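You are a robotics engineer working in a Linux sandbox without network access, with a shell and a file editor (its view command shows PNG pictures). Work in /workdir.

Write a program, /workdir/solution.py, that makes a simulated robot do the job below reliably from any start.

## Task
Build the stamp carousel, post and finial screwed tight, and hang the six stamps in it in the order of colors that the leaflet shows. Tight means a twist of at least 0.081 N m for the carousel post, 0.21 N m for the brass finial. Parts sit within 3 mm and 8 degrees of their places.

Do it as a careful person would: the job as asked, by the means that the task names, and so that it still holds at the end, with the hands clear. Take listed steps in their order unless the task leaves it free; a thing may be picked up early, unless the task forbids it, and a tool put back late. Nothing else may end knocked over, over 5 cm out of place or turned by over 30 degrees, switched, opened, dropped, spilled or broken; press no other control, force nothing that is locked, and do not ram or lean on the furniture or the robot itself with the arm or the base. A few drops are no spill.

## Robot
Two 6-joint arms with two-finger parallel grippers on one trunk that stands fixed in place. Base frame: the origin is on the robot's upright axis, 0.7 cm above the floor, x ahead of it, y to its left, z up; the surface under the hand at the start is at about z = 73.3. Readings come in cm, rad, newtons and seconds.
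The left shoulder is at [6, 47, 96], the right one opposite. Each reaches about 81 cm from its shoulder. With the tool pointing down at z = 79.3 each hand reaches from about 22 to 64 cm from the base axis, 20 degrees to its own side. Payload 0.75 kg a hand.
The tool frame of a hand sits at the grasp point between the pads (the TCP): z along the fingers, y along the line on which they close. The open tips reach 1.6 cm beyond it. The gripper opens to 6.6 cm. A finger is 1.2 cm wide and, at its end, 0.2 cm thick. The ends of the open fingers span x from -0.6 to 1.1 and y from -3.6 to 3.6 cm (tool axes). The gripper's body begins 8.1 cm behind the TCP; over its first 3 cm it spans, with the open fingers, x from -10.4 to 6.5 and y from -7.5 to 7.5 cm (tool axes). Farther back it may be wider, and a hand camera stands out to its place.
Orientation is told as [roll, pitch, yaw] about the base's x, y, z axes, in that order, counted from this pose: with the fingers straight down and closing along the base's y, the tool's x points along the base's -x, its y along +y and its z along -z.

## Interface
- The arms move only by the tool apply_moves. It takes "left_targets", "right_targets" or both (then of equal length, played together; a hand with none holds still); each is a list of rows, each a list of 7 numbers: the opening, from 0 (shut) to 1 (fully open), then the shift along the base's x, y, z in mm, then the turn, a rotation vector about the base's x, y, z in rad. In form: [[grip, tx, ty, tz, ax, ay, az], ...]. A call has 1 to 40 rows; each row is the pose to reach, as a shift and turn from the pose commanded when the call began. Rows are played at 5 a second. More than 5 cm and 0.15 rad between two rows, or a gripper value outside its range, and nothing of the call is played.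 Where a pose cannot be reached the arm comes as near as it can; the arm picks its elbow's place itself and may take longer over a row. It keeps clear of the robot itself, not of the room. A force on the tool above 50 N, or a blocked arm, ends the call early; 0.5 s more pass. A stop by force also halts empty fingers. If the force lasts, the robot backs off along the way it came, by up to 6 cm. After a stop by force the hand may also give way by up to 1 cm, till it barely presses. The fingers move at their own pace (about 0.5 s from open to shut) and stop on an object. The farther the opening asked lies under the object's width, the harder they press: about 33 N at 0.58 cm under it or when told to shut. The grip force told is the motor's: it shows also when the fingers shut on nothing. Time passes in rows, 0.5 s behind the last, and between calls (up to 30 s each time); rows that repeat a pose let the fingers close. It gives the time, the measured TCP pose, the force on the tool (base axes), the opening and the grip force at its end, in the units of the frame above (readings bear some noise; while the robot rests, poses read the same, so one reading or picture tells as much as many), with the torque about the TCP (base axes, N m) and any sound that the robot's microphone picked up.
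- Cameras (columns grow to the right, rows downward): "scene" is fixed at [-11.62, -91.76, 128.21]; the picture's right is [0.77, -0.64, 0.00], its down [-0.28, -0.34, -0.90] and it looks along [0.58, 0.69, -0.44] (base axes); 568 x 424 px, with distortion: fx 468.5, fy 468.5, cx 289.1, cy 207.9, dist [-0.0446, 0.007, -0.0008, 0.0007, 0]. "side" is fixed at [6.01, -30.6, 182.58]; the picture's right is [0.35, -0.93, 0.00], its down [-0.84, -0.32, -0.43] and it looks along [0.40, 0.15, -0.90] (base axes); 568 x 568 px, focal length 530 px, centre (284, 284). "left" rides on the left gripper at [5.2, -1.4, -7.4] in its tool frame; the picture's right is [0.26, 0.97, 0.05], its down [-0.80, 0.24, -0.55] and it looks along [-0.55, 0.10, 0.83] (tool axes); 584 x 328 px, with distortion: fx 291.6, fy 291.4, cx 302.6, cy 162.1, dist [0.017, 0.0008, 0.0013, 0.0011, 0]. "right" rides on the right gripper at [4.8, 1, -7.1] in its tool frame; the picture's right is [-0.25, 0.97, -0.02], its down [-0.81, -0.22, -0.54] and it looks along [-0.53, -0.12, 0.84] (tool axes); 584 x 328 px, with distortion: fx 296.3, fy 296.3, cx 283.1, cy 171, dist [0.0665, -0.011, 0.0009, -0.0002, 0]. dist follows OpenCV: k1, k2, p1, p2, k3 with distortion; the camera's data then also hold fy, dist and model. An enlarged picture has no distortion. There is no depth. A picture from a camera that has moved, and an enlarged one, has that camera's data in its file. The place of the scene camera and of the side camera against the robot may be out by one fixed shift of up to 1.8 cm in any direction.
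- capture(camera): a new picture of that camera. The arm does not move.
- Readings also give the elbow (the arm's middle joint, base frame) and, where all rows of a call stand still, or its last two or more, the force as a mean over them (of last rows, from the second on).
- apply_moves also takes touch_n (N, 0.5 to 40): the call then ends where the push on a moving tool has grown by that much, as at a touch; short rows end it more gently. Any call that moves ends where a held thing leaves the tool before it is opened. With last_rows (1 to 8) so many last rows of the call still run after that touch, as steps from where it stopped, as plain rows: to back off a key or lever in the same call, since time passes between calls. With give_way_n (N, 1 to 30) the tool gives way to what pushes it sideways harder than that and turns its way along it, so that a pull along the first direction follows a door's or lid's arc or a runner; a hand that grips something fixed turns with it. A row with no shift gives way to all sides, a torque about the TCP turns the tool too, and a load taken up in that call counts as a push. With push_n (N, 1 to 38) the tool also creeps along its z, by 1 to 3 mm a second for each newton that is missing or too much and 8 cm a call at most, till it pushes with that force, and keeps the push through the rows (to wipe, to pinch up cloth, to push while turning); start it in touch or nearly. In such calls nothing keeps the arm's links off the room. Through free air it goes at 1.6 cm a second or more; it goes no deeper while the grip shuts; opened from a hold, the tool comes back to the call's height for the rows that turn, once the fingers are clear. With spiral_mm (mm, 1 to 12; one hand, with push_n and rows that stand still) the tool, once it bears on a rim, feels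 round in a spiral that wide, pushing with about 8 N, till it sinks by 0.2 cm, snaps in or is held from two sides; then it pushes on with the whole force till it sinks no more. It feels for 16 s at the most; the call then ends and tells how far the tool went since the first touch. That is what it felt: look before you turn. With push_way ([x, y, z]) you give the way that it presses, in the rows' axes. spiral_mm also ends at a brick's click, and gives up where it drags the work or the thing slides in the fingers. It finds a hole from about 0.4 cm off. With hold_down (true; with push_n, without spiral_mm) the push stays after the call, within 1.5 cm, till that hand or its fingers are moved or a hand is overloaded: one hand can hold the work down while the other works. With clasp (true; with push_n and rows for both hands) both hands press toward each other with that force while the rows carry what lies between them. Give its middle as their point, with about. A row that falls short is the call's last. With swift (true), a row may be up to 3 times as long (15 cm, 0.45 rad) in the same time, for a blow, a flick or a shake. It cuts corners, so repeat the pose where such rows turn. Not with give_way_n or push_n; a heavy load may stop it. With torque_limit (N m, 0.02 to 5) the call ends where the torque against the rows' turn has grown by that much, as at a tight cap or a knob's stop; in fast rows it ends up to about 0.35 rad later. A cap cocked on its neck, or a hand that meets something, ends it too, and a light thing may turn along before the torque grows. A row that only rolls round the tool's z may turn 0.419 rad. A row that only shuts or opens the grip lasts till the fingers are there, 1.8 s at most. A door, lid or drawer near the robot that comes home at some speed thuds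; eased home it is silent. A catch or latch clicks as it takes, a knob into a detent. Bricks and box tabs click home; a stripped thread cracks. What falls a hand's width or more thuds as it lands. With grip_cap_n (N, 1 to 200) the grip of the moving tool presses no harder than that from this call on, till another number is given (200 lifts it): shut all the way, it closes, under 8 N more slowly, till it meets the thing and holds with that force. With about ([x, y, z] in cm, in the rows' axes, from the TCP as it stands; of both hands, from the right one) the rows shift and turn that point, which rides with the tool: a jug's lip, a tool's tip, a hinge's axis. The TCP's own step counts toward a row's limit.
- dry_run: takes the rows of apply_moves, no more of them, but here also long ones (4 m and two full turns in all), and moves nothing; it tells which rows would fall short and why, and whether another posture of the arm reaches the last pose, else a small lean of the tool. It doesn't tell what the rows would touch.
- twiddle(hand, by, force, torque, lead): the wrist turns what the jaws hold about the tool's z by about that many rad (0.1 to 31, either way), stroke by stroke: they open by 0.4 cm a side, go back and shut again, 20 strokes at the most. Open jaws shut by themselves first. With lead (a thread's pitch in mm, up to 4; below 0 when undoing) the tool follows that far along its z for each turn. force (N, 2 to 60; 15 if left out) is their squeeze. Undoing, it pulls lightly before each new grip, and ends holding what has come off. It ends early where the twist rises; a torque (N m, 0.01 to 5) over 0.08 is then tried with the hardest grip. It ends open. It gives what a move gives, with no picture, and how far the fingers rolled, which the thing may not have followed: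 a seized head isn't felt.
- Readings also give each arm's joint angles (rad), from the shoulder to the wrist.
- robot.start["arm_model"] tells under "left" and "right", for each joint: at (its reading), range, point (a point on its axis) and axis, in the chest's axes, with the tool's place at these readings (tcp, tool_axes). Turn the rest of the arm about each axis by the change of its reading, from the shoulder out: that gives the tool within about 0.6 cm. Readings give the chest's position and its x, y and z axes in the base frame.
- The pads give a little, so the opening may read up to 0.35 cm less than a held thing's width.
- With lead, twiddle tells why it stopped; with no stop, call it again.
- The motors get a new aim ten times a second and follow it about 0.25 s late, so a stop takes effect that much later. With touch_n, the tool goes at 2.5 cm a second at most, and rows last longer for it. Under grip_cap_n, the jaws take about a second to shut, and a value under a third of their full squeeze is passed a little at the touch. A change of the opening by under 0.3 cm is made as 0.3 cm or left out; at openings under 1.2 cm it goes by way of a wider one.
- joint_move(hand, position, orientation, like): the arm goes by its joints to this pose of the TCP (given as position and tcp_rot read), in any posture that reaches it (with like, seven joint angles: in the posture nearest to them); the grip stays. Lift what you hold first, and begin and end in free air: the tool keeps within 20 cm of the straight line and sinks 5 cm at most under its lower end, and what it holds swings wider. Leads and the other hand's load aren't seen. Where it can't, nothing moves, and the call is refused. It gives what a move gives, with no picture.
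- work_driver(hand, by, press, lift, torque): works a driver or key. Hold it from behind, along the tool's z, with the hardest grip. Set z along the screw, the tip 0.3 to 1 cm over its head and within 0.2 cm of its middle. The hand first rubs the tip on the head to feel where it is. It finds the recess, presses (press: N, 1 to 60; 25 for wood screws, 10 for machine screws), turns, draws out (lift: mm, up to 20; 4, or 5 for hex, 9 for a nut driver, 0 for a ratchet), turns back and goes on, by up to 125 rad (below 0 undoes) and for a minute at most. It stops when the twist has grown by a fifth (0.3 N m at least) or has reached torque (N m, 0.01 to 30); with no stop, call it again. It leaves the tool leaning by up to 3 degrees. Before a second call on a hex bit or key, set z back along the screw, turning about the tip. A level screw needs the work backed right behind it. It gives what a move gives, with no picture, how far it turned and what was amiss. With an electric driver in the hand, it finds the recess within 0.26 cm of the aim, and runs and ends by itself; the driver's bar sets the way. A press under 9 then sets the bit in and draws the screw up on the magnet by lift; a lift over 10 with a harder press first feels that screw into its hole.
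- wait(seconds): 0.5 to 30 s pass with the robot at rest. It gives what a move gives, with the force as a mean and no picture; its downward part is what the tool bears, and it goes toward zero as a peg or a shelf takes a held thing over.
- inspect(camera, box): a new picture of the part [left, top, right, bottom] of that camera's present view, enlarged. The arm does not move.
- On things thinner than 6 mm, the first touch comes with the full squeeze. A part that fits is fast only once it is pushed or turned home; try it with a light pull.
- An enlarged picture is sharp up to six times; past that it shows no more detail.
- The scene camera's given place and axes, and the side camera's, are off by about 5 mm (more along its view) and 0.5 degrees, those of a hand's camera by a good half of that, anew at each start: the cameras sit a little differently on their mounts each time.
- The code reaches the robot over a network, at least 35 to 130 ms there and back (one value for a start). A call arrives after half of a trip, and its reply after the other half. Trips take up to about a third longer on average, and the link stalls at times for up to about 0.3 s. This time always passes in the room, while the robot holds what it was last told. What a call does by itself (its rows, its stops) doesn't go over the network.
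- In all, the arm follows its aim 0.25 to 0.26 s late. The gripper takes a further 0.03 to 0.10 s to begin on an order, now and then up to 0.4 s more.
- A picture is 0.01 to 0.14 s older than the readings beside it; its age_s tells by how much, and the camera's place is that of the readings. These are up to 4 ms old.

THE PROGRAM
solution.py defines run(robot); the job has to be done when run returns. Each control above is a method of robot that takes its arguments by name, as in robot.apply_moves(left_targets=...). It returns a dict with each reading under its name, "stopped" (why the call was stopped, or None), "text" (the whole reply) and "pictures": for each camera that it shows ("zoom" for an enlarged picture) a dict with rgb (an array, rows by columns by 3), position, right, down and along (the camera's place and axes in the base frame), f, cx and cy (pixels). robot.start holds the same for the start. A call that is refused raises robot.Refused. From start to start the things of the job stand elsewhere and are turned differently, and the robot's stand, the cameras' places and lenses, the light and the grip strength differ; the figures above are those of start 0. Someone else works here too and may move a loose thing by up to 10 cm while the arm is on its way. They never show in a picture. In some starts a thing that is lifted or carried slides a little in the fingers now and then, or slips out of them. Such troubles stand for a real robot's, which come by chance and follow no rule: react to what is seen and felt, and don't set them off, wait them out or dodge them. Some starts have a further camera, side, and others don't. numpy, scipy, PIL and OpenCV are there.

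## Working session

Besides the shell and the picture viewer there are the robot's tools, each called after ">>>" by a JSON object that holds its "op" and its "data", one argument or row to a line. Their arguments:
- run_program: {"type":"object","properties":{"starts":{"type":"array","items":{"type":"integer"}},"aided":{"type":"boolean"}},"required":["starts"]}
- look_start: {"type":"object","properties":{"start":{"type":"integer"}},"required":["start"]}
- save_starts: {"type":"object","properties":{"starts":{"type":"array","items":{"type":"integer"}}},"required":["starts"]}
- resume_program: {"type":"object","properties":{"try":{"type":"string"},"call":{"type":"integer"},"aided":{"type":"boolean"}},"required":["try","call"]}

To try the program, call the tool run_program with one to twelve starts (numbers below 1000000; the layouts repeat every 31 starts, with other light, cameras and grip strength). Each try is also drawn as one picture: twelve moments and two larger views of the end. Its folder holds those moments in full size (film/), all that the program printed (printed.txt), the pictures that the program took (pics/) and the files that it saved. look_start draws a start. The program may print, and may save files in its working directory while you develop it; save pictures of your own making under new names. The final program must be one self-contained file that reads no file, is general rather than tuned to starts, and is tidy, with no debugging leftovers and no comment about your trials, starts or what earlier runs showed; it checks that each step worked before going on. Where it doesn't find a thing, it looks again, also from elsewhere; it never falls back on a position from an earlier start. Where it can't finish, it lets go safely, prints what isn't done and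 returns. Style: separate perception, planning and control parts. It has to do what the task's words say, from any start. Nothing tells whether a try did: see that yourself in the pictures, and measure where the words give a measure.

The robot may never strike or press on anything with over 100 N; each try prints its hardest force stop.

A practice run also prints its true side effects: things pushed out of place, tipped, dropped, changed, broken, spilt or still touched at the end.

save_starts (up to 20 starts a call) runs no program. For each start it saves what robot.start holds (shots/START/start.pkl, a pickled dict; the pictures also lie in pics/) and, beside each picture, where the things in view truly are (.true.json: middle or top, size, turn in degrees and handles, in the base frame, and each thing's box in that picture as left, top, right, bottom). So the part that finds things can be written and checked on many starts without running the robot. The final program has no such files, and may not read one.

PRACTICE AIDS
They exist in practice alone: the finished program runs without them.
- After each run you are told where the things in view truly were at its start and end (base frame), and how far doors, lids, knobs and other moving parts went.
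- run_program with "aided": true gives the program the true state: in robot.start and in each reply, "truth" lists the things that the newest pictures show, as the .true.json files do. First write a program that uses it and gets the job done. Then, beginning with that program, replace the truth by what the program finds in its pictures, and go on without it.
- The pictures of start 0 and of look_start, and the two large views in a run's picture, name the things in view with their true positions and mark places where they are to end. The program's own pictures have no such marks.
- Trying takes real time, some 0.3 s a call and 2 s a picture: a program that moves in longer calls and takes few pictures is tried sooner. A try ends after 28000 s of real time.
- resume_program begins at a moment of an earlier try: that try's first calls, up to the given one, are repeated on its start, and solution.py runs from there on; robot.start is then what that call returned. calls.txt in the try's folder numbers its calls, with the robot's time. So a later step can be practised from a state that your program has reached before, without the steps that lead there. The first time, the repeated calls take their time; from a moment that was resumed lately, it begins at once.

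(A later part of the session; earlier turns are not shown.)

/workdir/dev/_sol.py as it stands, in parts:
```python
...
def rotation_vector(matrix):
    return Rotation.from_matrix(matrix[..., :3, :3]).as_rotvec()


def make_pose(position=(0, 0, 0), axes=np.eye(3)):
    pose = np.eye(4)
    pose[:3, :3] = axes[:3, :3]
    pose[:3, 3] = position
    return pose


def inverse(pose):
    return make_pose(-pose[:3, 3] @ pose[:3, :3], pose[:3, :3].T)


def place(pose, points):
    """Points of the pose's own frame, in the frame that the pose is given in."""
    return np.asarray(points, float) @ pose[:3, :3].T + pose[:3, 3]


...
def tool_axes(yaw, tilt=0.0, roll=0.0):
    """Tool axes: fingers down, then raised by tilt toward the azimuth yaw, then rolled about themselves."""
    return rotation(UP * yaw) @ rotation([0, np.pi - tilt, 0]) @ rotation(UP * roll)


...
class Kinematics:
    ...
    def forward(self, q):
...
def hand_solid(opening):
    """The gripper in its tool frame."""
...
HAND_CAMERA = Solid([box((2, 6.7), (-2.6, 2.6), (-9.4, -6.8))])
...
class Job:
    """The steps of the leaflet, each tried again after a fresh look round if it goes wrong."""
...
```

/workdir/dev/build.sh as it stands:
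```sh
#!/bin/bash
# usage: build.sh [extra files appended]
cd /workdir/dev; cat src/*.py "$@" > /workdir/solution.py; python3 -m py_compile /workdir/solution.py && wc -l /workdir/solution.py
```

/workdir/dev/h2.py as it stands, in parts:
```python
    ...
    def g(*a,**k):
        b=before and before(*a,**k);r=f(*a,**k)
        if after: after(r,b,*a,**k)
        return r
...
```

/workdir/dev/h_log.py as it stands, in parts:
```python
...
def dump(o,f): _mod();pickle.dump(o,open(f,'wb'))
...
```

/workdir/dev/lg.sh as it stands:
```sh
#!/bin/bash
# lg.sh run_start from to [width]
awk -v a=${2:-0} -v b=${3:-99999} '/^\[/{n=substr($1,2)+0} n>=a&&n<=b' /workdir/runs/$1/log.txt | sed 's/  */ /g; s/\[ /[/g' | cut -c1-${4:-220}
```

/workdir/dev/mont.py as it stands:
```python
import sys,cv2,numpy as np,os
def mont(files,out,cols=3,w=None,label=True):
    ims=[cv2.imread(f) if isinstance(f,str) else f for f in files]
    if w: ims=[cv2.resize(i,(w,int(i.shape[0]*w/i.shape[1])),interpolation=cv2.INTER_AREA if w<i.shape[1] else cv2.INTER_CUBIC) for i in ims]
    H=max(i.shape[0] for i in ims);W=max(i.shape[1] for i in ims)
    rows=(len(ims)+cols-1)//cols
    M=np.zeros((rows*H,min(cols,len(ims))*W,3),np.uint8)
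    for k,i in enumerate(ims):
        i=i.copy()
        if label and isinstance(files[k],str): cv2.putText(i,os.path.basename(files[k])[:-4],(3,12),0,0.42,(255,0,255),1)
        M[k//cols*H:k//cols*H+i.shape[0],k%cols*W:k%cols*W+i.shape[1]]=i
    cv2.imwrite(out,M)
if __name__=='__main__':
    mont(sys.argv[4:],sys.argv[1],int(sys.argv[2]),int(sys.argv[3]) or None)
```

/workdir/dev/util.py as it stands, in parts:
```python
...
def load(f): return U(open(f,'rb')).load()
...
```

```bash
cd /workdir/dev; ./lg.sh 025_start0 250 257 150; echo; ./lg.sh 025_start0 118 127 150; echo; ./lg.sh 025_start5 117 129 150; echo; ./lg.sh 025_start11 118 129 150; echo; ./lg.sh 025_start5 1218 1270 150 | head -12; ./lg.sh 025_start5 385 700 130 | grep "turn\|MOUTH" | head -20
```

```text
[254] bear 0 moved [-0.1 0. 0.3] right p[30.89 -9.04 83.58] lean[0.28 0.58] F[1.3 2.6 0.2] M[-0.14 -0.05 0.16] w1.71 g34
[255] turn True moved [1.9 1.4 0.1] 15 16* [-0.2 0.8 -5.2] foo[31.0, -9.1, 74.8]/-64/0 pos[31.0, -9.1, 82.1]/161/0
[256] move err [0. 0.1 -0.1] right p[30.87 -9.05 86.57] lean[0.18 0.4 ] F[0.3 0.3 -8.5] M[0.26 -0.19 0.02] w3.29 g0
[257] move err [0.4 0.7 -0.6] right p[30.91 -9. 89.52] lean[0.17 0.48] F[0.1 0.9 -7.6] M[0.28 -0.15 0. ] w3.29 g0
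[257] TROUBLE the right arm has no free way

[118] move err [0.4 -0.3 1. ] right p[43.5 -10.43 76.76] lean[11.14 1.46] F[-9.7 -9. 5. ] M[-0.26 0.21 -0.09] w1.64 g0
[120] fit q0.76 s1.0 foot p[41.19 -10.61 73.15] lean[0. 0.] yaw1 s0.994 d [0. 0.4 -0.2] vsT [-3 -1 -1] Tyaw -56 tilt 0
[120] settle True 0 [0.5 -0.7 1.2]
[121] bear 2 moved [-0.2 -0.6 -4.2] right p[43.49 -10.47 76.34] lean[10.97 1.37] F[-2.7 -0.1 4. ] M[-0.17 0.06 -0.03] w1.64 g0
[122] move err [9.1 -1.6 5.1] right p[32.33 -8.83 76.45] lean[11.97 1.61] F[11. 8. -5.] M[0.01 -0.09 0.1 ] w1.55 g2
[123] move err [0.8 0.4 1.1] right p[32.6 -8.82 76.55] lean[11.94 1.81] F[-1.1 -1.4 -5.9] M[0.02 0.03 -0.03] w1.49 g0
[124] move err [-0.7 -0.6 -1.6] right p[31.91 -8.98 79.32] lean[11.75 1.48] F[7.9 9.9 -7.9] M[0.25 -0.19 0.05] w1.49 g0
[125] move err [0.1 -1.2 -0.7] right p[31.31 -9.18 82.19] lean[11.72 1.36] F[6.3 7.9 -8. ] M[0.26 -0.23 0.07] w1.49 g0
[127] fit q0.72 s0.5 foot p[30.53 -8.85 73.21] lean[0. 0.] yaw1 s0.994 d [2.5 1.6 0.6] vsT [-4 -2 0] Tyaw -57 tilt 0
[127] HOP post right tilt 0 cost 0.5 [30.53 -8.85 76.3 ] True

[117] move err [0. 0.4 1.7] right p[48.84 -14.93 78.68] lean[11.4 1.44] F[-10.4 -8.5 5. ] M[-0.17 0.28 -0.12] w1.60 g0
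[119] fit q0.75 s1.2 foot p[46.52 -15.24 74.9 ] lean[0. 0.] yaw-0 s1.031 d [-0. 0.1 -0.6] vsT [-5 3 1] Tyaw 84 tilt 0
[122] settle True 3 [0.2 -0.1 0.2]
[123] bear 2 moved [-0.5 -0.6 -3.1] right p[48.82 -15.04 78.15] lean[10.81 1.18] F[-8.2 -6.7 5.3] M[0.39 -0.17 0.02] w1.61 g0
[124] move err [0.8 0.4 -0.3] right p[36.29 -13.39 77.72] lean[10.98 1.06] F[8.9 9.9 -6.4] M[-0.27 0.11 -0.03] w1.48 g0
[125] move err [1.1 0.3 -0.2] right p[36.6 -13.39 77.7 ] lean[10.99 1.03] F[-8. -9.8 3.7] M[0.23 -0.11 0.07] w1.48 g0
[126] move err [-0.2 0.7 -0. ] right p[36.01 -13.37 80.64] lean[11.03 1.19] F[9.4 10.6 -7.4] M[0.21 -0.25 0.12] w1.48 g0
[127] move err [-0.5 -1.3 -0.8] right p[35.38 -13.57 83.51] lean[10.67 0.94] F[4.8 5.2 -7.4] M[0.22 -0.26 0.04] w1.48 g0
[129] fit q0.01 s0.6 foot p[34.38 -13.81 74.92] lean[0. 0.] yaw-0 s1.031 d [1.2 -1.6 0.2] vsT [-101 18 1] Tyaw 88 tilt 0
[129] fit q0.03 s0.6 foot p[35.21 -14.35 74.85] lean[0. 0.] yaw-0 s1.031 d [9.6 -7. -0.5] vsT [-93 12 0] Tyaw 88 tilt 0
[129] TROUBLE the foot is not where it was seen

[118] fit q0.84 s0.5 foot p[51.59 -10.72 73.88] lean[0. 0.] yaw-0 s0.931 d [-2. -0.6 -0.6] vsT [-8 0 0] Tyaw 10 tilt 0
[119] move err [1.4 0.3 1.2] right p[52.64 -10.6 80.23] lean[22.12 2.36] F[-15.5 -13.7 2. ] M[0.15 -0.15 0.11] w1.44 g0
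[120] move err [-0.1 -0.1 0.2] right p[53.63 -10.52 77.36] lean[21.96 2.15] F[-14.6 -13.2 5.1] M[-0.11 0.17 -0.18] w1.44 g0
[122] fit q0.81 s0.9 foot p[51.62 -10.72 73.81] lean[0. 0.] yaw-0 s0.931 d [0.3 0. -0.7] vsT [-8 0 0] Tyaw 10 tilt 0
[122] settle True 0 [0.1 -0.2 0.7]
[123] bear 2 moved [0.7 0.1 -2.6] right p[53.75 -10.52 77.08] lean[21.93 2.48] F[-1.9 -0.5 2.8] M[0.15 -0.21 0.08] w1.44 g0
[124] move err [-0.4 -0.2 0.5] right p[40.8 -8.62 76.73] lean[21.96 2.51] F[9.7 14.4 -6.8] M[-0.3 0.15 -0.19] w1.44 g0
[125] move err [-0.8 -1.3 0.1] right p[40.91 -8.78 76.74] lean[21.92 2.34] F[-1.5 -2.7 -5.9] M[-0.04 0.09 -0.08] w1.44 g0
[126] move err [-0.8 0.1 -0.2] right p[39.69 -8.9 79.48] lean[21.84 2.38] F[6.1 9.2 -7.4] M[0.26 -0.13 0.15] w1.44 g0
[127] move err [-0.4 0.7 -0.1] right p[38.5 -8.95 82.25] lean[21.91 2.54] F[9.2 13.4 -6.7] M[0.23 -0.13 0.15] w1.44 g0
[129] fit q0.05 s0.5 foot p[38.67 -9. 73.78] lean[0. 0.] yaw-0 s0.931 d [-1.8 -0.3 -0.3] vsT [-128 18 -1] Tyaw 9 tilt 0
[129] fit q0.05 s0.5 foot p[38.9 -8.9 73.63] lean[0. 0.] yaw-0 s0.931 d [0.5 0.8 -1.7] vsT [-126 19 -2] Tyaw 9 tilt 0
[129] TROUBLE the foot is not where it was seen

[1218] STEP hang the blue stamp cpu 78
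[1218] HOP blue left tilt 67 cost 6.4 [40.74 -9.81 84.17] True
[1219] go left [1.18 0.11 2.37 -0.6 0.64 1.78] [-0.6 -0.4 0. ]
[1221] fit q0.67 s1.0 blue p[30.9 23.07 75.97] lean[-56.78 -7.15] yaw-83 s1.031 d [-1.1 -0. 0.7] vsT [-6 2 1] Tyaw -83 tilt 87
[1222] move err [0.2 1.4 -0.2] left p[24.48 22.4 79.98] lean[19.28 2.43] F[-4.3 7.8 5.7] M[0.41 -0.09 0.09] w4.04 g0
[1223] reply apply_moves {} {'left hand out of reach, approached as far as the arm can': "row 4 (row 4: the arm would meet the robot's body; short by 
[1223] TROUBLE the left arm stopped: left hand out of reach, approached as far as the arm can
[1225] move err [0.6 -0.1 -1.3] left p[23.92 22.41 81.44] lean[19.01 2.63] F[4.5 -7.5 -10.6] M[-0.43 -0.01 -0.19] w4.04 g0
[1226] move err [-0.8 1.9 -2.4] left p[22.85 22.46 84.03] lean[18.7 2.55] F[1.3 3.4 -11.1] M[-0.4 -0.02 -0.2 ] w4.04 g0
[1227] go left [-0.09 -0.39 2.03 0. 1.4 -0. ] [2. -2. 0.7]
[1230] go left [-0.03 -0.06 1.72 0. 1.68 0. ] [0. -0.6 2.3]
[1233] go left [0.45 -0.06 1.72 0. 1.68 0. ] [0.7 0.7 0.6]
[386] MOUTH [-0.4 -0.7 9.6] foo[40.2, -15.5, 76.4]/89/0 pos[40.4, -15.6, 85.7]/-144/1
[392] turn False moved [-0.4 0.6 -1.1] 5 5 -4 2 [0.9 3.5 5.7] foo[40.2, -15.5, 76.4]/89/0 pos[40.2, -15.5, 84.4]/-54/0
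[394] MOUTH [0.1 -0.7 -4.2] foo[40.2, -15.5, 76.4]/89/0 pos[40.2, -15.5, 84.4]/-54/0
[406] turn False moved [-0.2 0.6 -1. ] 3 -6 7 3 [-1.1 -2.1 5.8] foo[40.2, -15.5, 76.4]/90/0 pos[40.2, -15.5, 84.3]/37/0
[417] turn False moved [-1.2 0.8 -1.4] 8 5 -2 0 [0.9 1. 6.8] foo[40.2, -15.5, 76.4]/90/0 pos[40.2, -15.5, 84.2]/128/0
[429] turn False moved [-0.1 -0.1 -1.2] -6 -1 3 2 [0.9 -0.6 6.4] foo[40.2, -15.5, 76.4]/90/0 pos[40.2, -15.5, 84.1]/-143/0
[440] turn True moved [0.1 -0.5 -0.1] 14 11* [-4.9 -5.3 3.3] foo[40.2, -15.5, 76.4]/90/0 pos[40.2, -15.5, 84.1]/-160/0
[478] turn False moved [3.1 2.1 -1.3] 0 -4 -3 -6 -3 1 -3 -1 -4 -1 -2 -3 -2 1 -2 1 -3 0 2 1 -1 1 0 -1 0 [-1.8 -1.6 -6.6] foo[40.2, 
[498] turn True moved [0.8 0.4 -0.4] -2 0 -3 8 1* 0 -2 4 8 9* [-6.2 -6.5 0.6] foo[40.2, -15.5, 76.4]/90/0 pos[40.2, -15.5, 84.0]/3
[534] turn False moved [4.8 3.3 0.4] -2 -6 -4 -1 -5 -3 2 -5 -2 10 -4 -5 -5 0 -3 0 8 -1 -2 -7 -3 1 11 -2 -1 [9.2 8.3 -4. ] foo[40.2
[550] turn True moved [0.5 0.4 -0.2] 0 2 -2 1 4 5 7 8* [-5.3 -6. -0.2] foo[40.2, -15.5, 76.4]/90/0 pos[40.2, -15.5, 84.0]/-110/0
[587] turn False moved [5.1 1.6 -2.1] 1 -1 -1 0 -2 -4 0 -3 -7 -2 -2 -1 -5 0 -3 -2 -3 -1 -1 -3 -2 -8 -4 -4 0 [10.4 9.9 -3.6] foo[40
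[598] turn True moved [0. 0.1 0. ] 7 8* [-3.6 -4.6 5.3] foo[40.2, -15.5, 76.4]/90/0 pos[40.2, -15.5, 83.9]/-151/0
[633] turn False moved [3.7 -0. 0.7] -1 2 -2 0 0 -5 -2 -3 -3 3 -3 -3 -3 0 0 0 1 4 3 -1 0 -1 -1 0 0 [-1.8 -1.5 -6.2] foo[40.2, -15.
[651] turn True moved [-0.4 -0.6 -0.4] 2 0 5 6 3 10 11* [-6.9 -6.8 0.2] foo[40.2, -15.5, 76.4]/90/0 pos[40.2, -15.5, 83.9]/80/0
[689] turn True moved [4.8 3. 0.5] -2 -4 -2 2 -1 -2 -2 -3 -3 -2 0 -1 0 -1 -2 0 6 -1 1 2 5 8 6 5 18 18* [-0.4 -1.2 -7.2] foo[40.2, 
```

```bash
cd /workdir/dev && grep -h "accept . \(disc\|foot\)" ../runs/02[45]*/log.txt | sed 's/  */ /g' | cut -d' ' -f3- | tr '\n' ' ' | cut -c1-1500; echo; grep -h "robot's body" ../runs/025_start5/log.txt; grep -n "STAND" -r /workdir/dev/*.py | head -3; cat > h_dry.py <<'E'

def run(robot):
    job=Job(robot);arm=job.arms[0];K=arm.kinematics
    start=K.forward(arm.aim)
    out=[]
    for y in (5,15,25,35,47):
      for z in (78,86,95):
        line='y%d z%d:'%(y,z)
        for tilt,roll in ((0,0),(0,1.57),(0.5,0),(0.5,1.57),(0,-2.8)):
            P=[make_pose((x,y,z),tool_axes(0,tilt,roll)) for x in np.arange(36,9,-1.)]
            rows=[[1,*(g-start)[:3,3]*10,*rotation_vector(g@inverse(start))] for g in P]
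            r=robot.dry_run(left_targets=np.array(rows).tolist())
            out.append((y,z,tilt,roll,P,r['text']))
    dump(out,'dry.pkl')
E
./build.sh h_log.py h_dry.py
```

```text
1 foot [0.8 0.56 0. ] 1 disc [0.78 0.31 0.01] 1 disc [0.65 0.06 0.04] 1 disc [0.6 0.06 0.04] 1 disc [0.64 0.06 0.06] 1 disc [0.64 0.07 0.01] 1 disc [0.63 0.06 0.05] 1 disc [0.65 0.06 0.04] 1 disc [0.65 0.05 0.01] 1 disc [0.58 0.08 0.03] 1 disc [0.63 0.05 0.04] 1 disc [0.63 0.06 0.01] 1 disc [0.62 0.07 0.05] 1 disc [0.66 0.06 0.02] 1 disc [0.65 0.07 0.01] 1 foot [0.82 0.48 0.04] 1 disc [0.72 0.41 0.04] 1 foot [0.78 0.49 0.1 ] 1 disc [0.71 0.26 0.14] 1 foot [0.77 0.51 0.13] 1 disc [0.81 0.14 0.06] 1 foot [0.8 0.51 0. ] 1 disc [0.77 0.31 0.01] 1 foot [0.74 0.27 0.03] 1 disc [0.77 0.29 0.13] 1 foot [0.75 0.23 0.1 ] 1 disc [0.78 0.3 0.12] 1 foot [0.74 0.23 0. ] 1 disc [0.78 0.3 0. ] 1 foot [0.73 0.18 0.11] 1 disc [0.78 0.25 0.11] 1 foot [0.79 0.48 0.03] 1 disc [0.72 0.43 0.03] 1 foot [0.84 0.24 0.07] 1 disc [0.73 0.46 0.05] 1 foot [0.83 0.24 0.06] 1 disc [0.73 0.43 0.06] 1 foot [0.84 0.24 0.04] 1 disc [0.72 0.39 0.05] 1 foot [0.78 0.49 0.13] 1 disc [0.69 0.22 0.13] 1 foot [0.72 0.24 0.12] 1 disc [0.71 0.23 0.12] 1 foot [0.7 0.22 0.14] 1 disc [0.69 0.24 0.11] 1 foot [0.71 0.22 0.14] 1 disc [0.7 0.26 0.12] 1 foot [0.71 0.23 0.14] 1 disc [0.71 0.22 0.11] 1 foot [0.75 0.51 0.13] 1 disc [0.79 0.1 0.07] 1 foot [0.76 0.23 0.15] 1 disc [0.81 0.09 0.06] 1 foot [0.78 0.23 0.12] 1 disc [0.8 0.31 0.1 ] 1 foot [0.79 0.24 0.14] 1 disc [0.8 0.14 0.09] 1 foot [0.78 0.23 0.14] 1 disc [0.82 0.09 0.07] 0 disc [0.5 0.1 0.05] 0 disc [0.48 0.08 0.07] 0 disc [0.54 0.07 0.05] 0 disc [0.46 0.07 0.07] 0 di

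[1223]    reply apply_moves {} {'left hand out of reach, approached as far as the arm can': "row 4 (row 4: the arm would meet the robot's body; short by 0.9 cm and 0.0 rad)"}
/workdir/dev/_sol.py:1086:    STAND_FRONT, STAND_TOP = 14.0, 86.0
/workdir/dev/_sol.py:1097:                np.maximum(corners[:, 0] - self.STAND_FRONT, corners[:, 2] - self.STAND_TOP).min()]
2228 /workdir/solution.py
```

>>> {"op": "run_program", "data": {
  "starts": [5],
  "aided": true
}}

```text
start 5: the program ran to its end; ended at 4 s after 75 calls; force stops 0; side effects: none; picture: runs/026_start5/film.png
truly, at the start (base frame, cm): carousel foot middle [47.0, -15.5, 76.4], turned 84.0 degrees; stamp holder disc middle [55.7, -47.9, 76.2], turned 174.0 degrees; red office stamp middle [56.0, 7.5, 78.2], turned -15.0 degrees; yellow office stamp middle [32.9, 8.4, 78.8], turned -173.0 degrees; green office stamp middle [45.7, 9.6, 78.8], turned 113.0 degrees; blue office stamp middle [28.1, 22.4, 76.0], turned -83.0 degrees; white office stamp middle [44.7, 15.0, 78.8], turned -136.0 degrees; black office stamp middle [41.4, -2.6, 76.0], turned -8.0 degrees; carousel post middle [39.0, -37.0, 82.0], turned 51.0 degrees; brass finial middle [43.0, -35.1, 76.4], turned -43.0 degrees; stamp board middle [42.8, 12.7, 75.1], turned -91.0 degrees; carousel board middle [47.6, -44.5, 75.5], turned -84.0 degrees
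truly, at the end (base frame, cm): carousel foot middle [47.0, -15.5, 76.4], turned 84.0 degrees; stamp holder disc middle [55.7, -47.9, 76.2], turned 174.0 degrees; red office stamp middle [56.0, 7.5, 78.2], turned -15.0 degrees; yellow office stamp middle [32.9, 8.4, 78.8], turned -173.0 degrees; green office stamp middle [45.7, 9.6, 78.8], turned 113.0 degrees; blue office stamp middle [28.1, 22.4, 76.0], turned -83.0 degrees; white office stamp middle [44.7, 15.0, 78.8], turned -136.0 degrees; black office stamp middle [41.4, -2.6, 76.0], turned -8.0 degrees; carousel post middle [39.0, -37.0, 82.0], turned 51.0 degrees; brass finial middle [43.0, -35.1, 76.4], turned -43.0 degrees; stamp board middle [42.8, 12.7, 75.1], turned -91.0 degrees; carousel board middle [47.6, -44.5, 75.5], turned -84.0 degrees
```

```bash
cd /workdir/dev && python3 - <<'E'
from util import *
import re
o=load('/workdir/runs/026_start5/dry.pkl')
print(o[0][5][:500])
H=np.vstack([hand_solid(6.6).corners,HAND_CAMERA.corners])
last=None
for y,z,t,r,P,txt in o:
    m=re.search(r"rows? (\d+)[^;(]*body",txt)
    if (y,z)!=last: print('\ny%d z%d:'%(y,z),end=' ');last=(y,z)
    if m:
        c=place(P[int(m.group(1))-1],H);k=c[:,0].argmin();print('tcp%d %s'%(P[int(m.group(1))-1][0,3],c[k].round()),end=' | ')
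    else: print('-',end=' | ')
E
```

```text
left hand would fall short: row 17, 18, 19, 20, 21, 22, 23, 24, 25, 26, 27 (row 17: the arm would meet the robot's body; short by 0.6 cm and 0.0 rad; no clear posture reaches the last pose from here)

y5 z78: tcp20 [13.  2. 87.] | tcp23 [15.  7. 88.] | tcp27 [14.  2. 96.] | tcp28 [15.  7. 96.] | - | 
y5 z86: - | - | - | tcp20 [  7.   7. 104.] | - | 
y5 z95: - | - | - | - | - | 
y15 z78: tcp20 [13. 12. 87.] | tcp23 [15. 17. 88.] | tcp27 [14. 12. 96.] | tcp28 [15. 17. 96.] | - | 
y15 z86: - | - | - | tcp20 [  7.  17. 104.] | - | 
y15 z95: - | - | - | - | - | 
y25 z78: tcp20 [13. 22. 87.] | tcp23 [15. 27. 88.] | tcp27 [14. 22. 96.] | tcp28 [15. 27. 96.] | - | 
y25 z86: - | - | - | tcp20 [  7.  27. 104.] | - | 
y25 z95: - | - | - | - | - | 
y35 z78: tcp20 [13. 32. 87.] | tcp23 [15. 37. 88.] | tcp27 [14. 32. 96.] | tcp28 [15. 37. 96.] | - | 
y35 z86: tcp16 [ 9. 32. 95.] | tcp12 [ 4. 37. 96.] | tcp19 [  6.  32. 104.] | tcp20 [  7.  37. 104.] | - | 
y35 z95: - | - | - | - | - | 
y47 z78: tcp22 [15. 44. 87.] | tcp24 [16. 49. 88.] | - | tcp29 [16. 49. 96.] | tcp27 [16. 48. 92.] | 
y47 z86: tcp18 [11. 44. 95.] | tcp21 [13. 49. 96.] | tcp24 [ 11.  44. 104.] | tcp26 [ 13.  49. 104.] | tcp20 [  9.  48. 100.] | 
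y47 z95: tcp12 [  5.  44. 104.] | tcp15 [  7.  49. 105.] | tcp15 [  2.  44. 113.] | tcp18 [  5.  49. 113.] | tcp13 [  2.  48. 109.] | 
```

```bash
cd /workdir/dev && wc -l src/*.py && cat src/00_head.py src/10_geom.py src/15_shapes.py
```

```text
    30 src/00_head.py
   163 src/10_geom.py
   169 src/15_shapes.py
   212 src/20_views.py
   168 src/25_fit.py
    65 src/30_leaflet.py
   262 src/35_scene.py
    75 src/40_plan.py
    46 src/42_viewpoints.py
   251 src/44_transfers.py
   196 src/50_arm.py
   177 src/55_hand.py
   213 src/60_skills.py
   151 src/70_job.py
  2178 total
"""Builds the stamp carousel and hangs the six stamps in the leaflet's order of colours.

The file has five parts: geometry, perception, planning, control and the job itself.
Lengths are in cm, angles in rad, poses are 4 x 4 matrices in the base frame.
"""
import collections
import contextlib
import copy
import functools
import itertools

import cv2
import numpy as np
from scipy.ndimage import distance_transform_edt
from scipy.optimize import least_squares, linear_sum_assignment
from scipy.spatial import ConvexHull, cKDTree
from scipy.spatial.transform import Rotation

SIDES = ("left", "right")
OUTWARD = {"left": 1.0, "right": -1.0}
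PARTS = ("foot", "post", "disc", "finial")
COLOURS = ("red", "yellow", "green", "blue", "white", "black")
UP = np.array([0.0, 0.0, 1.0])
FULL_OPENING = 6.6


class Trouble(Exception):
    """A step did not work out."""


# ======================================================================================
# Geometry
# ======================================================================================

def norm(vector):
    return np.linalg.norm(vector, axis=-1)


def unit(vector):
    vector = np.asarray(vector, float)
    return vector / np.maximum(norm(vector), 1e-12)[..., None]


def wrap(angle, period=2 * np.pi):
    return (angle + period / 2) % period - period / 2


def heading(angle):
    """The level unit vector at this azimuth."""
    return np.array([np.cos(angle), np.sin(angle), 0.0])


def azimuth(vector):
    return np.arctan2(vector[1], vector[0])


def rotation(vector):
    return cv2.Rodrigues(np.asarray(vector, float))[0]


def rotation_vector(matrix):
    return Rotation.from_matrix(matrix[..., :3, :3]).as_rotvec()


def make_pose(position=(0, 0, 0), axes=np.eye(3)):
    pose = np.eye(4)
    pose[:3, :3] = axes[:3, :3]
    pose[:3, 3] = position
    return pose


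def inverse(pose):
    return make_pose(-pose[:3, 3] @ pose[:3, :3], pose[:3, :3].T)


def place(pose, points):
    """Points of the pose's own frame, in the frame that the pose is given in."""
    return np.asarray(points, float) @ pose[:3, :3].T + pose[:3, 3]


def shifted(pose, shift):
    return make_pose(pose[:3, 3] + shift, pose)


def turned(pose, vector, about=None):
    """The pose after a turn by a rotation vector about a point (its own origin if none)."""
    about = pose[:3, 3] if about is None else about
    turn = rotation(vector)
    return make_pose(about + turn @ (pose[:3, 3] - about), turn @ pose[:3, :3])


def turn_onto(direction, goal):
    """The rotation vector of the least turn that lays one direction on another."""
    cross = np.cross(direction, goal)
    return unit(cross) * np.arctan2(norm(cross), np.dot(direction, goal))


def lean(pose, direction=UP):
    """The angle between a pose's z axis and a direction."""
    return np.arccos(np.clip(pose[:3, 2] @ direction, -1, 1))


def upright(position, yaw=0.0):
    return make_pose(position, rotation(UP * yaw))


def tool_axes(yaw, tilt=0.0, roll=0.0):
    """Tool axes: fingers down, then raised by tilt toward the azimuth yaw, then rolled about themselves."""
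    return rotation(UP * yaw) @ rotation([0, np.pi - tilt, 0]) @ rotation(UP * roll)


def between(start, goal, shares):
    """Poses on the straight way from start to goal."""
    shares = np.asarray(shares, float)[:, None]
    poses = np.tile(np.eye(4), (len(shares), 1, 1))
    turn = rotation_vector(goal[:3, :3] @ start[:3, :3].T)
    poses[:, :3, :3] = Rotation.from_rotvec(shares * turn).as_matrix() @ start[:3, :3]
    poses[:, :3, 3] = start[:3, 3] + shares * (goal[:3, 3] - start[:3, 3])
    return poses


def axis_turns(axis, angles):
    """Rotation matrices about the y (1) or z (2) axis for an array of angles."""
    angles = np.asarray(angles, float)
    i, j = (axis + 1) % 3, (axis + 2) % 3
    matrices = np.zeros(angles.shape + (3, 3))
    matrices[..., axis, axis] = 1
    matrices[..., i, i] = matrices[..., j, j] = np.cos(angles)
    matrices[..., j, i] = np.sin(angles)
    matrices[..., i, j] = -matrices[..., j, i]
    return matrices


class Kinematics:
    """One arm: waist, shoulder, elbow and a roll-pitch-roll wrist. Works on arrays of postures, too."""

    JOINTS = [0, 1, 3, 4, 5, 6]

    def __init__(self, model, chest):
        points = np.array(model["point"]) + chest
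        self.limits = np.array(model["range"])[self.JOINTS]
        self.mirror = np.sign(model["axis"][0][2])
        self.shoulder = points[1]
        upper = points[3] - points[1]
        self.upper_arm = norm(upper)
        self.crook = np.arctan2(upper @ heading(self.mirror * model["at"][0]), upper[2]) - model["at"][1]
        self.forearm = norm(points[5] - points[3])
        self.hand = norm(np.array(model["tcp"]) + chest - points[5])

    def _forearm_axes(self, q):
        return axis_turns(2, self.mirror * q[..., 0]) @ axis_turns(1, q[..., 1] + q[..., 2])

    def elbow_and_wrist(self, q):
        upper = axis_turns(2, self.mirror * q[..., 0]) @ axis_turns(1, q[..., 1] + self.crook)
        elbow = self.shoulder + self.upper_arm * upper[..., 2]
        return elbow, elbow + self.forearm * self._forearm_axes(q)[..., 2]

    def forward(self, q):
        q = np.asarray(q, float)
        pose = np.zeros(q.shape[:-1] + (4, 4))
        pose[..., :3, :3] = (self._forearm_axes(q) @ axis_turns(2, self.mirror * q[..., 3])
                             @ axis_turns(1, q[..., 4]) @ axis_turns(2, self.mirror * q[..., 5]))
        pose[..., :3, 3] = self.elbow_and_wrist(q)[1] + self.hand * pose[..., :3, 2]
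        pose[..., 3, 3] = 1
        return pose

    def solve(self, pose):
        """Joint angles for a tool pose, with the elbow up and the wrist bent its usual way."""
        wrist = pose[..., :3, 3] - self.hand * pose[..., :3, 2] - self.shoulder
        a, b, reach = self.upper_arm, self.forearm, norm(wrist)
        bend = np.arccos(np.clip((reach ** 2 - a * a - b * b) / (2 * a * b), -1, 1))
        q = np.zeros(pose.shape[:-2] + (6,))
        q[..., 0] = self.mirror * np.arctan2(wrist[..., 1], wrist[..., 0])
        q[..., 1] = np.arccos(wrist[..., 2] / reach) - np.arctan2(b * np.sin(bend), a + b * np.cos(bend)) - self.crook
        q[..., 2] = bend + self.crook
        rest = np.swapaxes(self._forearm_axes(q), -1, -2) @ pose[..., :3, :3]
        q[..., 3] = self.mirror * np.arctan2(rest[..., 1, 2], rest[..., 0, 2])
        q[..., 4] = np.arccos(np.clip(rest[..., 2, 2], -1, 1))
        q[..., 5] = self.mirror * np.arctan2(rest[..., 2, 1], -rest[..., 2, 0])
        return q

    def slack(self, q):
        """How far a posture is from the joints' ends and from a straight elbow or wrist; negative if too near."""
        room = np.minimum(q - self.limits[:, 0], self.limits[:, 1] - q).min(axis=-1)
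        return np.min([room - 0.12, q[..., 2] - self.crook - 0.42, q[..., 4] - 0.25], axis=0)

    def jacobian(self, q, point):
        """Shift of a point of the tool's frame, and turn of the tool, for a small turn of each joint."""
        here, moved = self.forward(q), self.forward(q + 1e-5 * np.eye(6))
        shift = moved[:, :3, :3] @ point + moved[:, :3, 3] - place(here, point)
        return np.hstack([shift, rotation_vector(moved[:, :3, :3] @ here[:3, :3].T)]).T / 1e-5


# ======================================================================================
# Geometry: the shapes of the parts and of the hand
# ======================================================================================

class Solid:
    """A union of convex pieces, each given by its corners."""

    def __init__(self, pieces):
        planes = [np.unique(ConvexHull(piece).equations.round(4), axis=0) for piece in pieces]
        self.corners = np.vstack(pieces)
        self.planes = np.vstack(planes)
        self.firsts = np.cumsum([0] + [len(own) for own in planes[:-1]])

    def _heights(self, points):
        return points @ self.planes[:, :3].T + self.planes[:, 3]

    def distance(self, points):
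        """A lower bound of each point's distance from the solid; negative inside."""
        return np.maximum.reduceat(self._heights(points), self.firsts, axis=-1).min(axis=-1)

    def hides(self, eye, points, margin):
        """Whether the solid, grown by the margin, lies between the eye and each point."""
        here, there = self._heights(points) - margin, self._heights(eye) - margin
        crossing = here / np.where(here == there, 1.0, here - there)
        enters = np.where(here > 0, np.where(there < 0, crossing, 2.0), 0.0)
        leaves = np.where((here <= 0) & (there > 0), crossing, 1.0)
        return (np.maximum.reduceat(enters, self.firsts, axis=-1)
                < np.minimum.reduceat(leaves, self.firsts, axis=-1)).any(axis=-1)


def box(xs, ys, zs):
    return np.array(list(itertools.product(xs, ys, zs)), float)


@functools.lru_cache(maxsize=None)
def hand_solid(opening):
    """The gripper in its tool frame."""
    sections = [(1.62, -0.15, 0.9, 0.0, 0.2), (-3.1, -2.2, 2.05, 0.5, 2.6),
                (-4.5, -2.85, 2.95, 0.65, 2.85), (-7.2, -2.1, 2.1, 0.8, 2.85)]
    fingers = [np.vstack([box((x0, x1), side * (opening / 2 + np.array([y0, y1])), [z])
                          for z, x0, x1, y0, y1 in run])
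               for side in (-1, 1) for run in (sections[:2], sections[1:])]
    return Solid(fingers + [box((-1.9, 1.9), (-7.6, 7.6), (-9.7, -7.2)), box((-4, 2.5), (-3, 3), (-22, -8.4)),
                            box((-10.8, -4), (-2.5, 2.5), (-13.8, -9.4))])


HAND_CAMERA = Solid([box((2, 6.7), (-2.6, 2.6), (-9.4, -6.8))])


def circle(count):
    angles = np.arange(count) * 2 * np.pi / count
    return np.column_stack([np.cos(angles), np.sin(angles)])


def loft(outline, profile):
    """Rings of points: an outline, scaled and raised by each (factor, height) of the profile."""
    return np.array([[(factor * x, factor * y, z) for x, y in outline] for factor, z in profile])


def lathe(*profile):
    return loft(circle(72 if max(radius for radius, _ in profile) > 3 else 36), profile)


def slab(length, width, low, high):
    return loft(np.array([(1, 1), (-1, 1), (-1, -1), (1, -1)]) * [length / 2, width / 2], [(1, low), (1, high)])


class Shape:
    """A part at its usual size, about its z axis with its underside at z = 0. `faint` pieces show few edges."""

    def __init__(self, *plain, faint=()):
        lofts, edges = [*plain, *faint], []
        for rings in lofts:
            onward = np.roll(rings, -1, axis=1)
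            walls = unit(np.cross((onward - rings)[:-1], np.diff(rings, axis=0)))
            cap = np.tile(UP, (1, rings.shape[1], 1))
            faces = np.vstack([-cap, walls, cap])
            edges += [np.stack([rings, onward, faces[:-1], faces[1:]], axis=2),
                      np.stack([rings[:-1], rings[1:], np.roll(walls, 1, axis=1), walls], axis=2)]
        self.starts, self.ends, *self.faces = np.vstack([own.reshape(-1, 4, 3) for own in edges]).swapaxes(0, 1)
        self.plain = np.arange(len(self.starts)) < sum(own[..., 0, 0].size for own in edges[:2 * len(plain)])
        self.sharp = np.sum(self.faces[0] * self.faces[1], axis=1) < 0.5
        coarse = [rings[:, ::3 if rings.shape[1] > 4 else 1] for rings in lofts if len(rings) > 1]
        self.solid = Solid([rings.reshape(-1, 3) for rings in coarse])
        self.height = self.starts[:, 2].max()
        self.radius = norm(self.starts[:, :2]).max()
        dense = np.vstack([self.starts + share * (self.ends - self.starts) for share in np.linspace(0, 1, 16)])
        self.skin = dense[np.unique(np.round(dense / 0.7), axis=0, return_index=True)[1]]

    def edges_seen(self, eye):
        """The starts and ends of the edges that face the eye, and which of them are on the outline."""
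        one, other = (np.sum((eye - self.starts) * faces, axis=1) > 0 for faces in self.faces)
        seen = (one != other) | (one & self.sharp)
        return self.starts[seen], self.ends[seen], ((one != other) & self.plain)[seen]


BOARD_THICKNESS = 0.6
SEAT_RADIUS, DISC_RADIUS, PLATE_TOP, HUB_TOP = 5.2, 6.8, 0.4, 1.6
BOSS_TOP, POST_SHOULDER, KNOB_UNDERSIDE, KNOB_MIDDLE = 2.3, 10.5, 4.3, 5.4


def disc_outline():
    half = [(SEAT_RADIUS + 0.76 * np.cos(a), 0.76 * np.sin(a)) for a in np.radians([167, 141, 115, 89, 52])]
    half += [(6.2, 0.6)] + [DISC_RADIUS * heading(a)[:2] for a in np.radians([8, 14, 20, 27])]
    sector = np.vstack([np.array(half[::-1]) * [1, -1], half])
    return np.vstack([sector @ rotation(UP * k * np.pi / 3)[:2, :2].T for k in range(6)])


KNOB = lathe((1.1, KNOB_UNDERSIDE), (1.25, 4.6), (1.25, 5.75), (0.97, 6.4), (0.48, 6.7))
SHAPES = {
    "foot": Shape(lathe((6.25, 0), (6.2, 0.75), (5.0, 1.3), (1.5, 1.6)), lathe((1.38, 1.6), (1.2, BOSS_TOP)),
                  lathe((0.4, BOSS_TOP), (0.4, 2.9), (0.29, 3.1))),
    "post": Shape(lathe((0.9, 0), (0.9, POST_SHOULDER - 0.08), (0.82, POST_SHOULDER)),
                  lathe((0.4, POST_SHOULDER), (0.4, 12.6), (0.29, 12.8)), lathe((0.42, 0))),
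    "disc": Shape(loft(disc_outline(), [(1, 0), (1, PLATE_TOP)]), lathe((1.3, PLATE_TOP), (1.3, HUB_TOP)),
                  lathe((0.43, HUB_TOP)), lathe((0.43, 0))),
    "finial": Shape(lathe((0.9, 0), (0.9, 0.3)), lathe((1.38, 0.3), (1.38, 1.45), (1.12, 1.75), (0.2, 2.0)),
                    lathe((0.42, 0))),
    "stamp": Shape(slab(4.36, 1.96, 0.32, 1.68), lathe((0.5, 2.2), (0.5, KNOB_UNDERSIDE)), KNOB,
                   faint=[slab(4.2, 1.8, 0, 0.3), slab(3.9, 2.0, 0.45, 1.55), lathe((0.8, 1.7), (0.5, 2.2))]),
    "knob": Shape(KNOB),
    "leaflet": Shape(loft([(-15, 0), (-5.3, -16.7), (15, 0)], [(1, z) for z in np.linspace(0, 42, 22)])),
}


class Thing:
    """A shape with a name, a size and a pose."""

    def __init__(self, name, scale=1.0, pose=None):
        self.name, self.scale, self.pose = name, scale, pose
        self.kind = "stamp" if name in COLOURS else name
        self.shape = SHAPES[self.kind]

    def __str__(self):
        return f"the {self.name} stamp" if self.kind == "stamp" else f"the {self.name}"

    def at(self, pose):
        return Thing(self.name, self.scale, pose)

    def points(self, own):
        return place(self.pose, np.asarray(own) * self.scale)

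    def own(self, points):
        return place(inverse(self.pose), points) / self.scale

    def level(self, height):
        """The point of its axis at this height of the shape."""
        return self.points(UP * height)

    @property
    def middle(self):
        return self.level(self.shape.height / 2)

    @property
    def skin(self):
        return self.points(self.shape.skin)

    @property
    def reach(self):
        return self.scale * np.hypot(self.shape.radius, self.shape.height / 2)

    def hides(self, eye, points, margin):
        return self.shape.solid.hides(self.own(eye), self.own(points), margin)

    def overlaps(self, other):
        return min(a.shape.solid.distance(a.own(np.vstack([b.skin, b.middle]))).min()
                   for a, b in ((self, other), (other, self))) < -0.35
```

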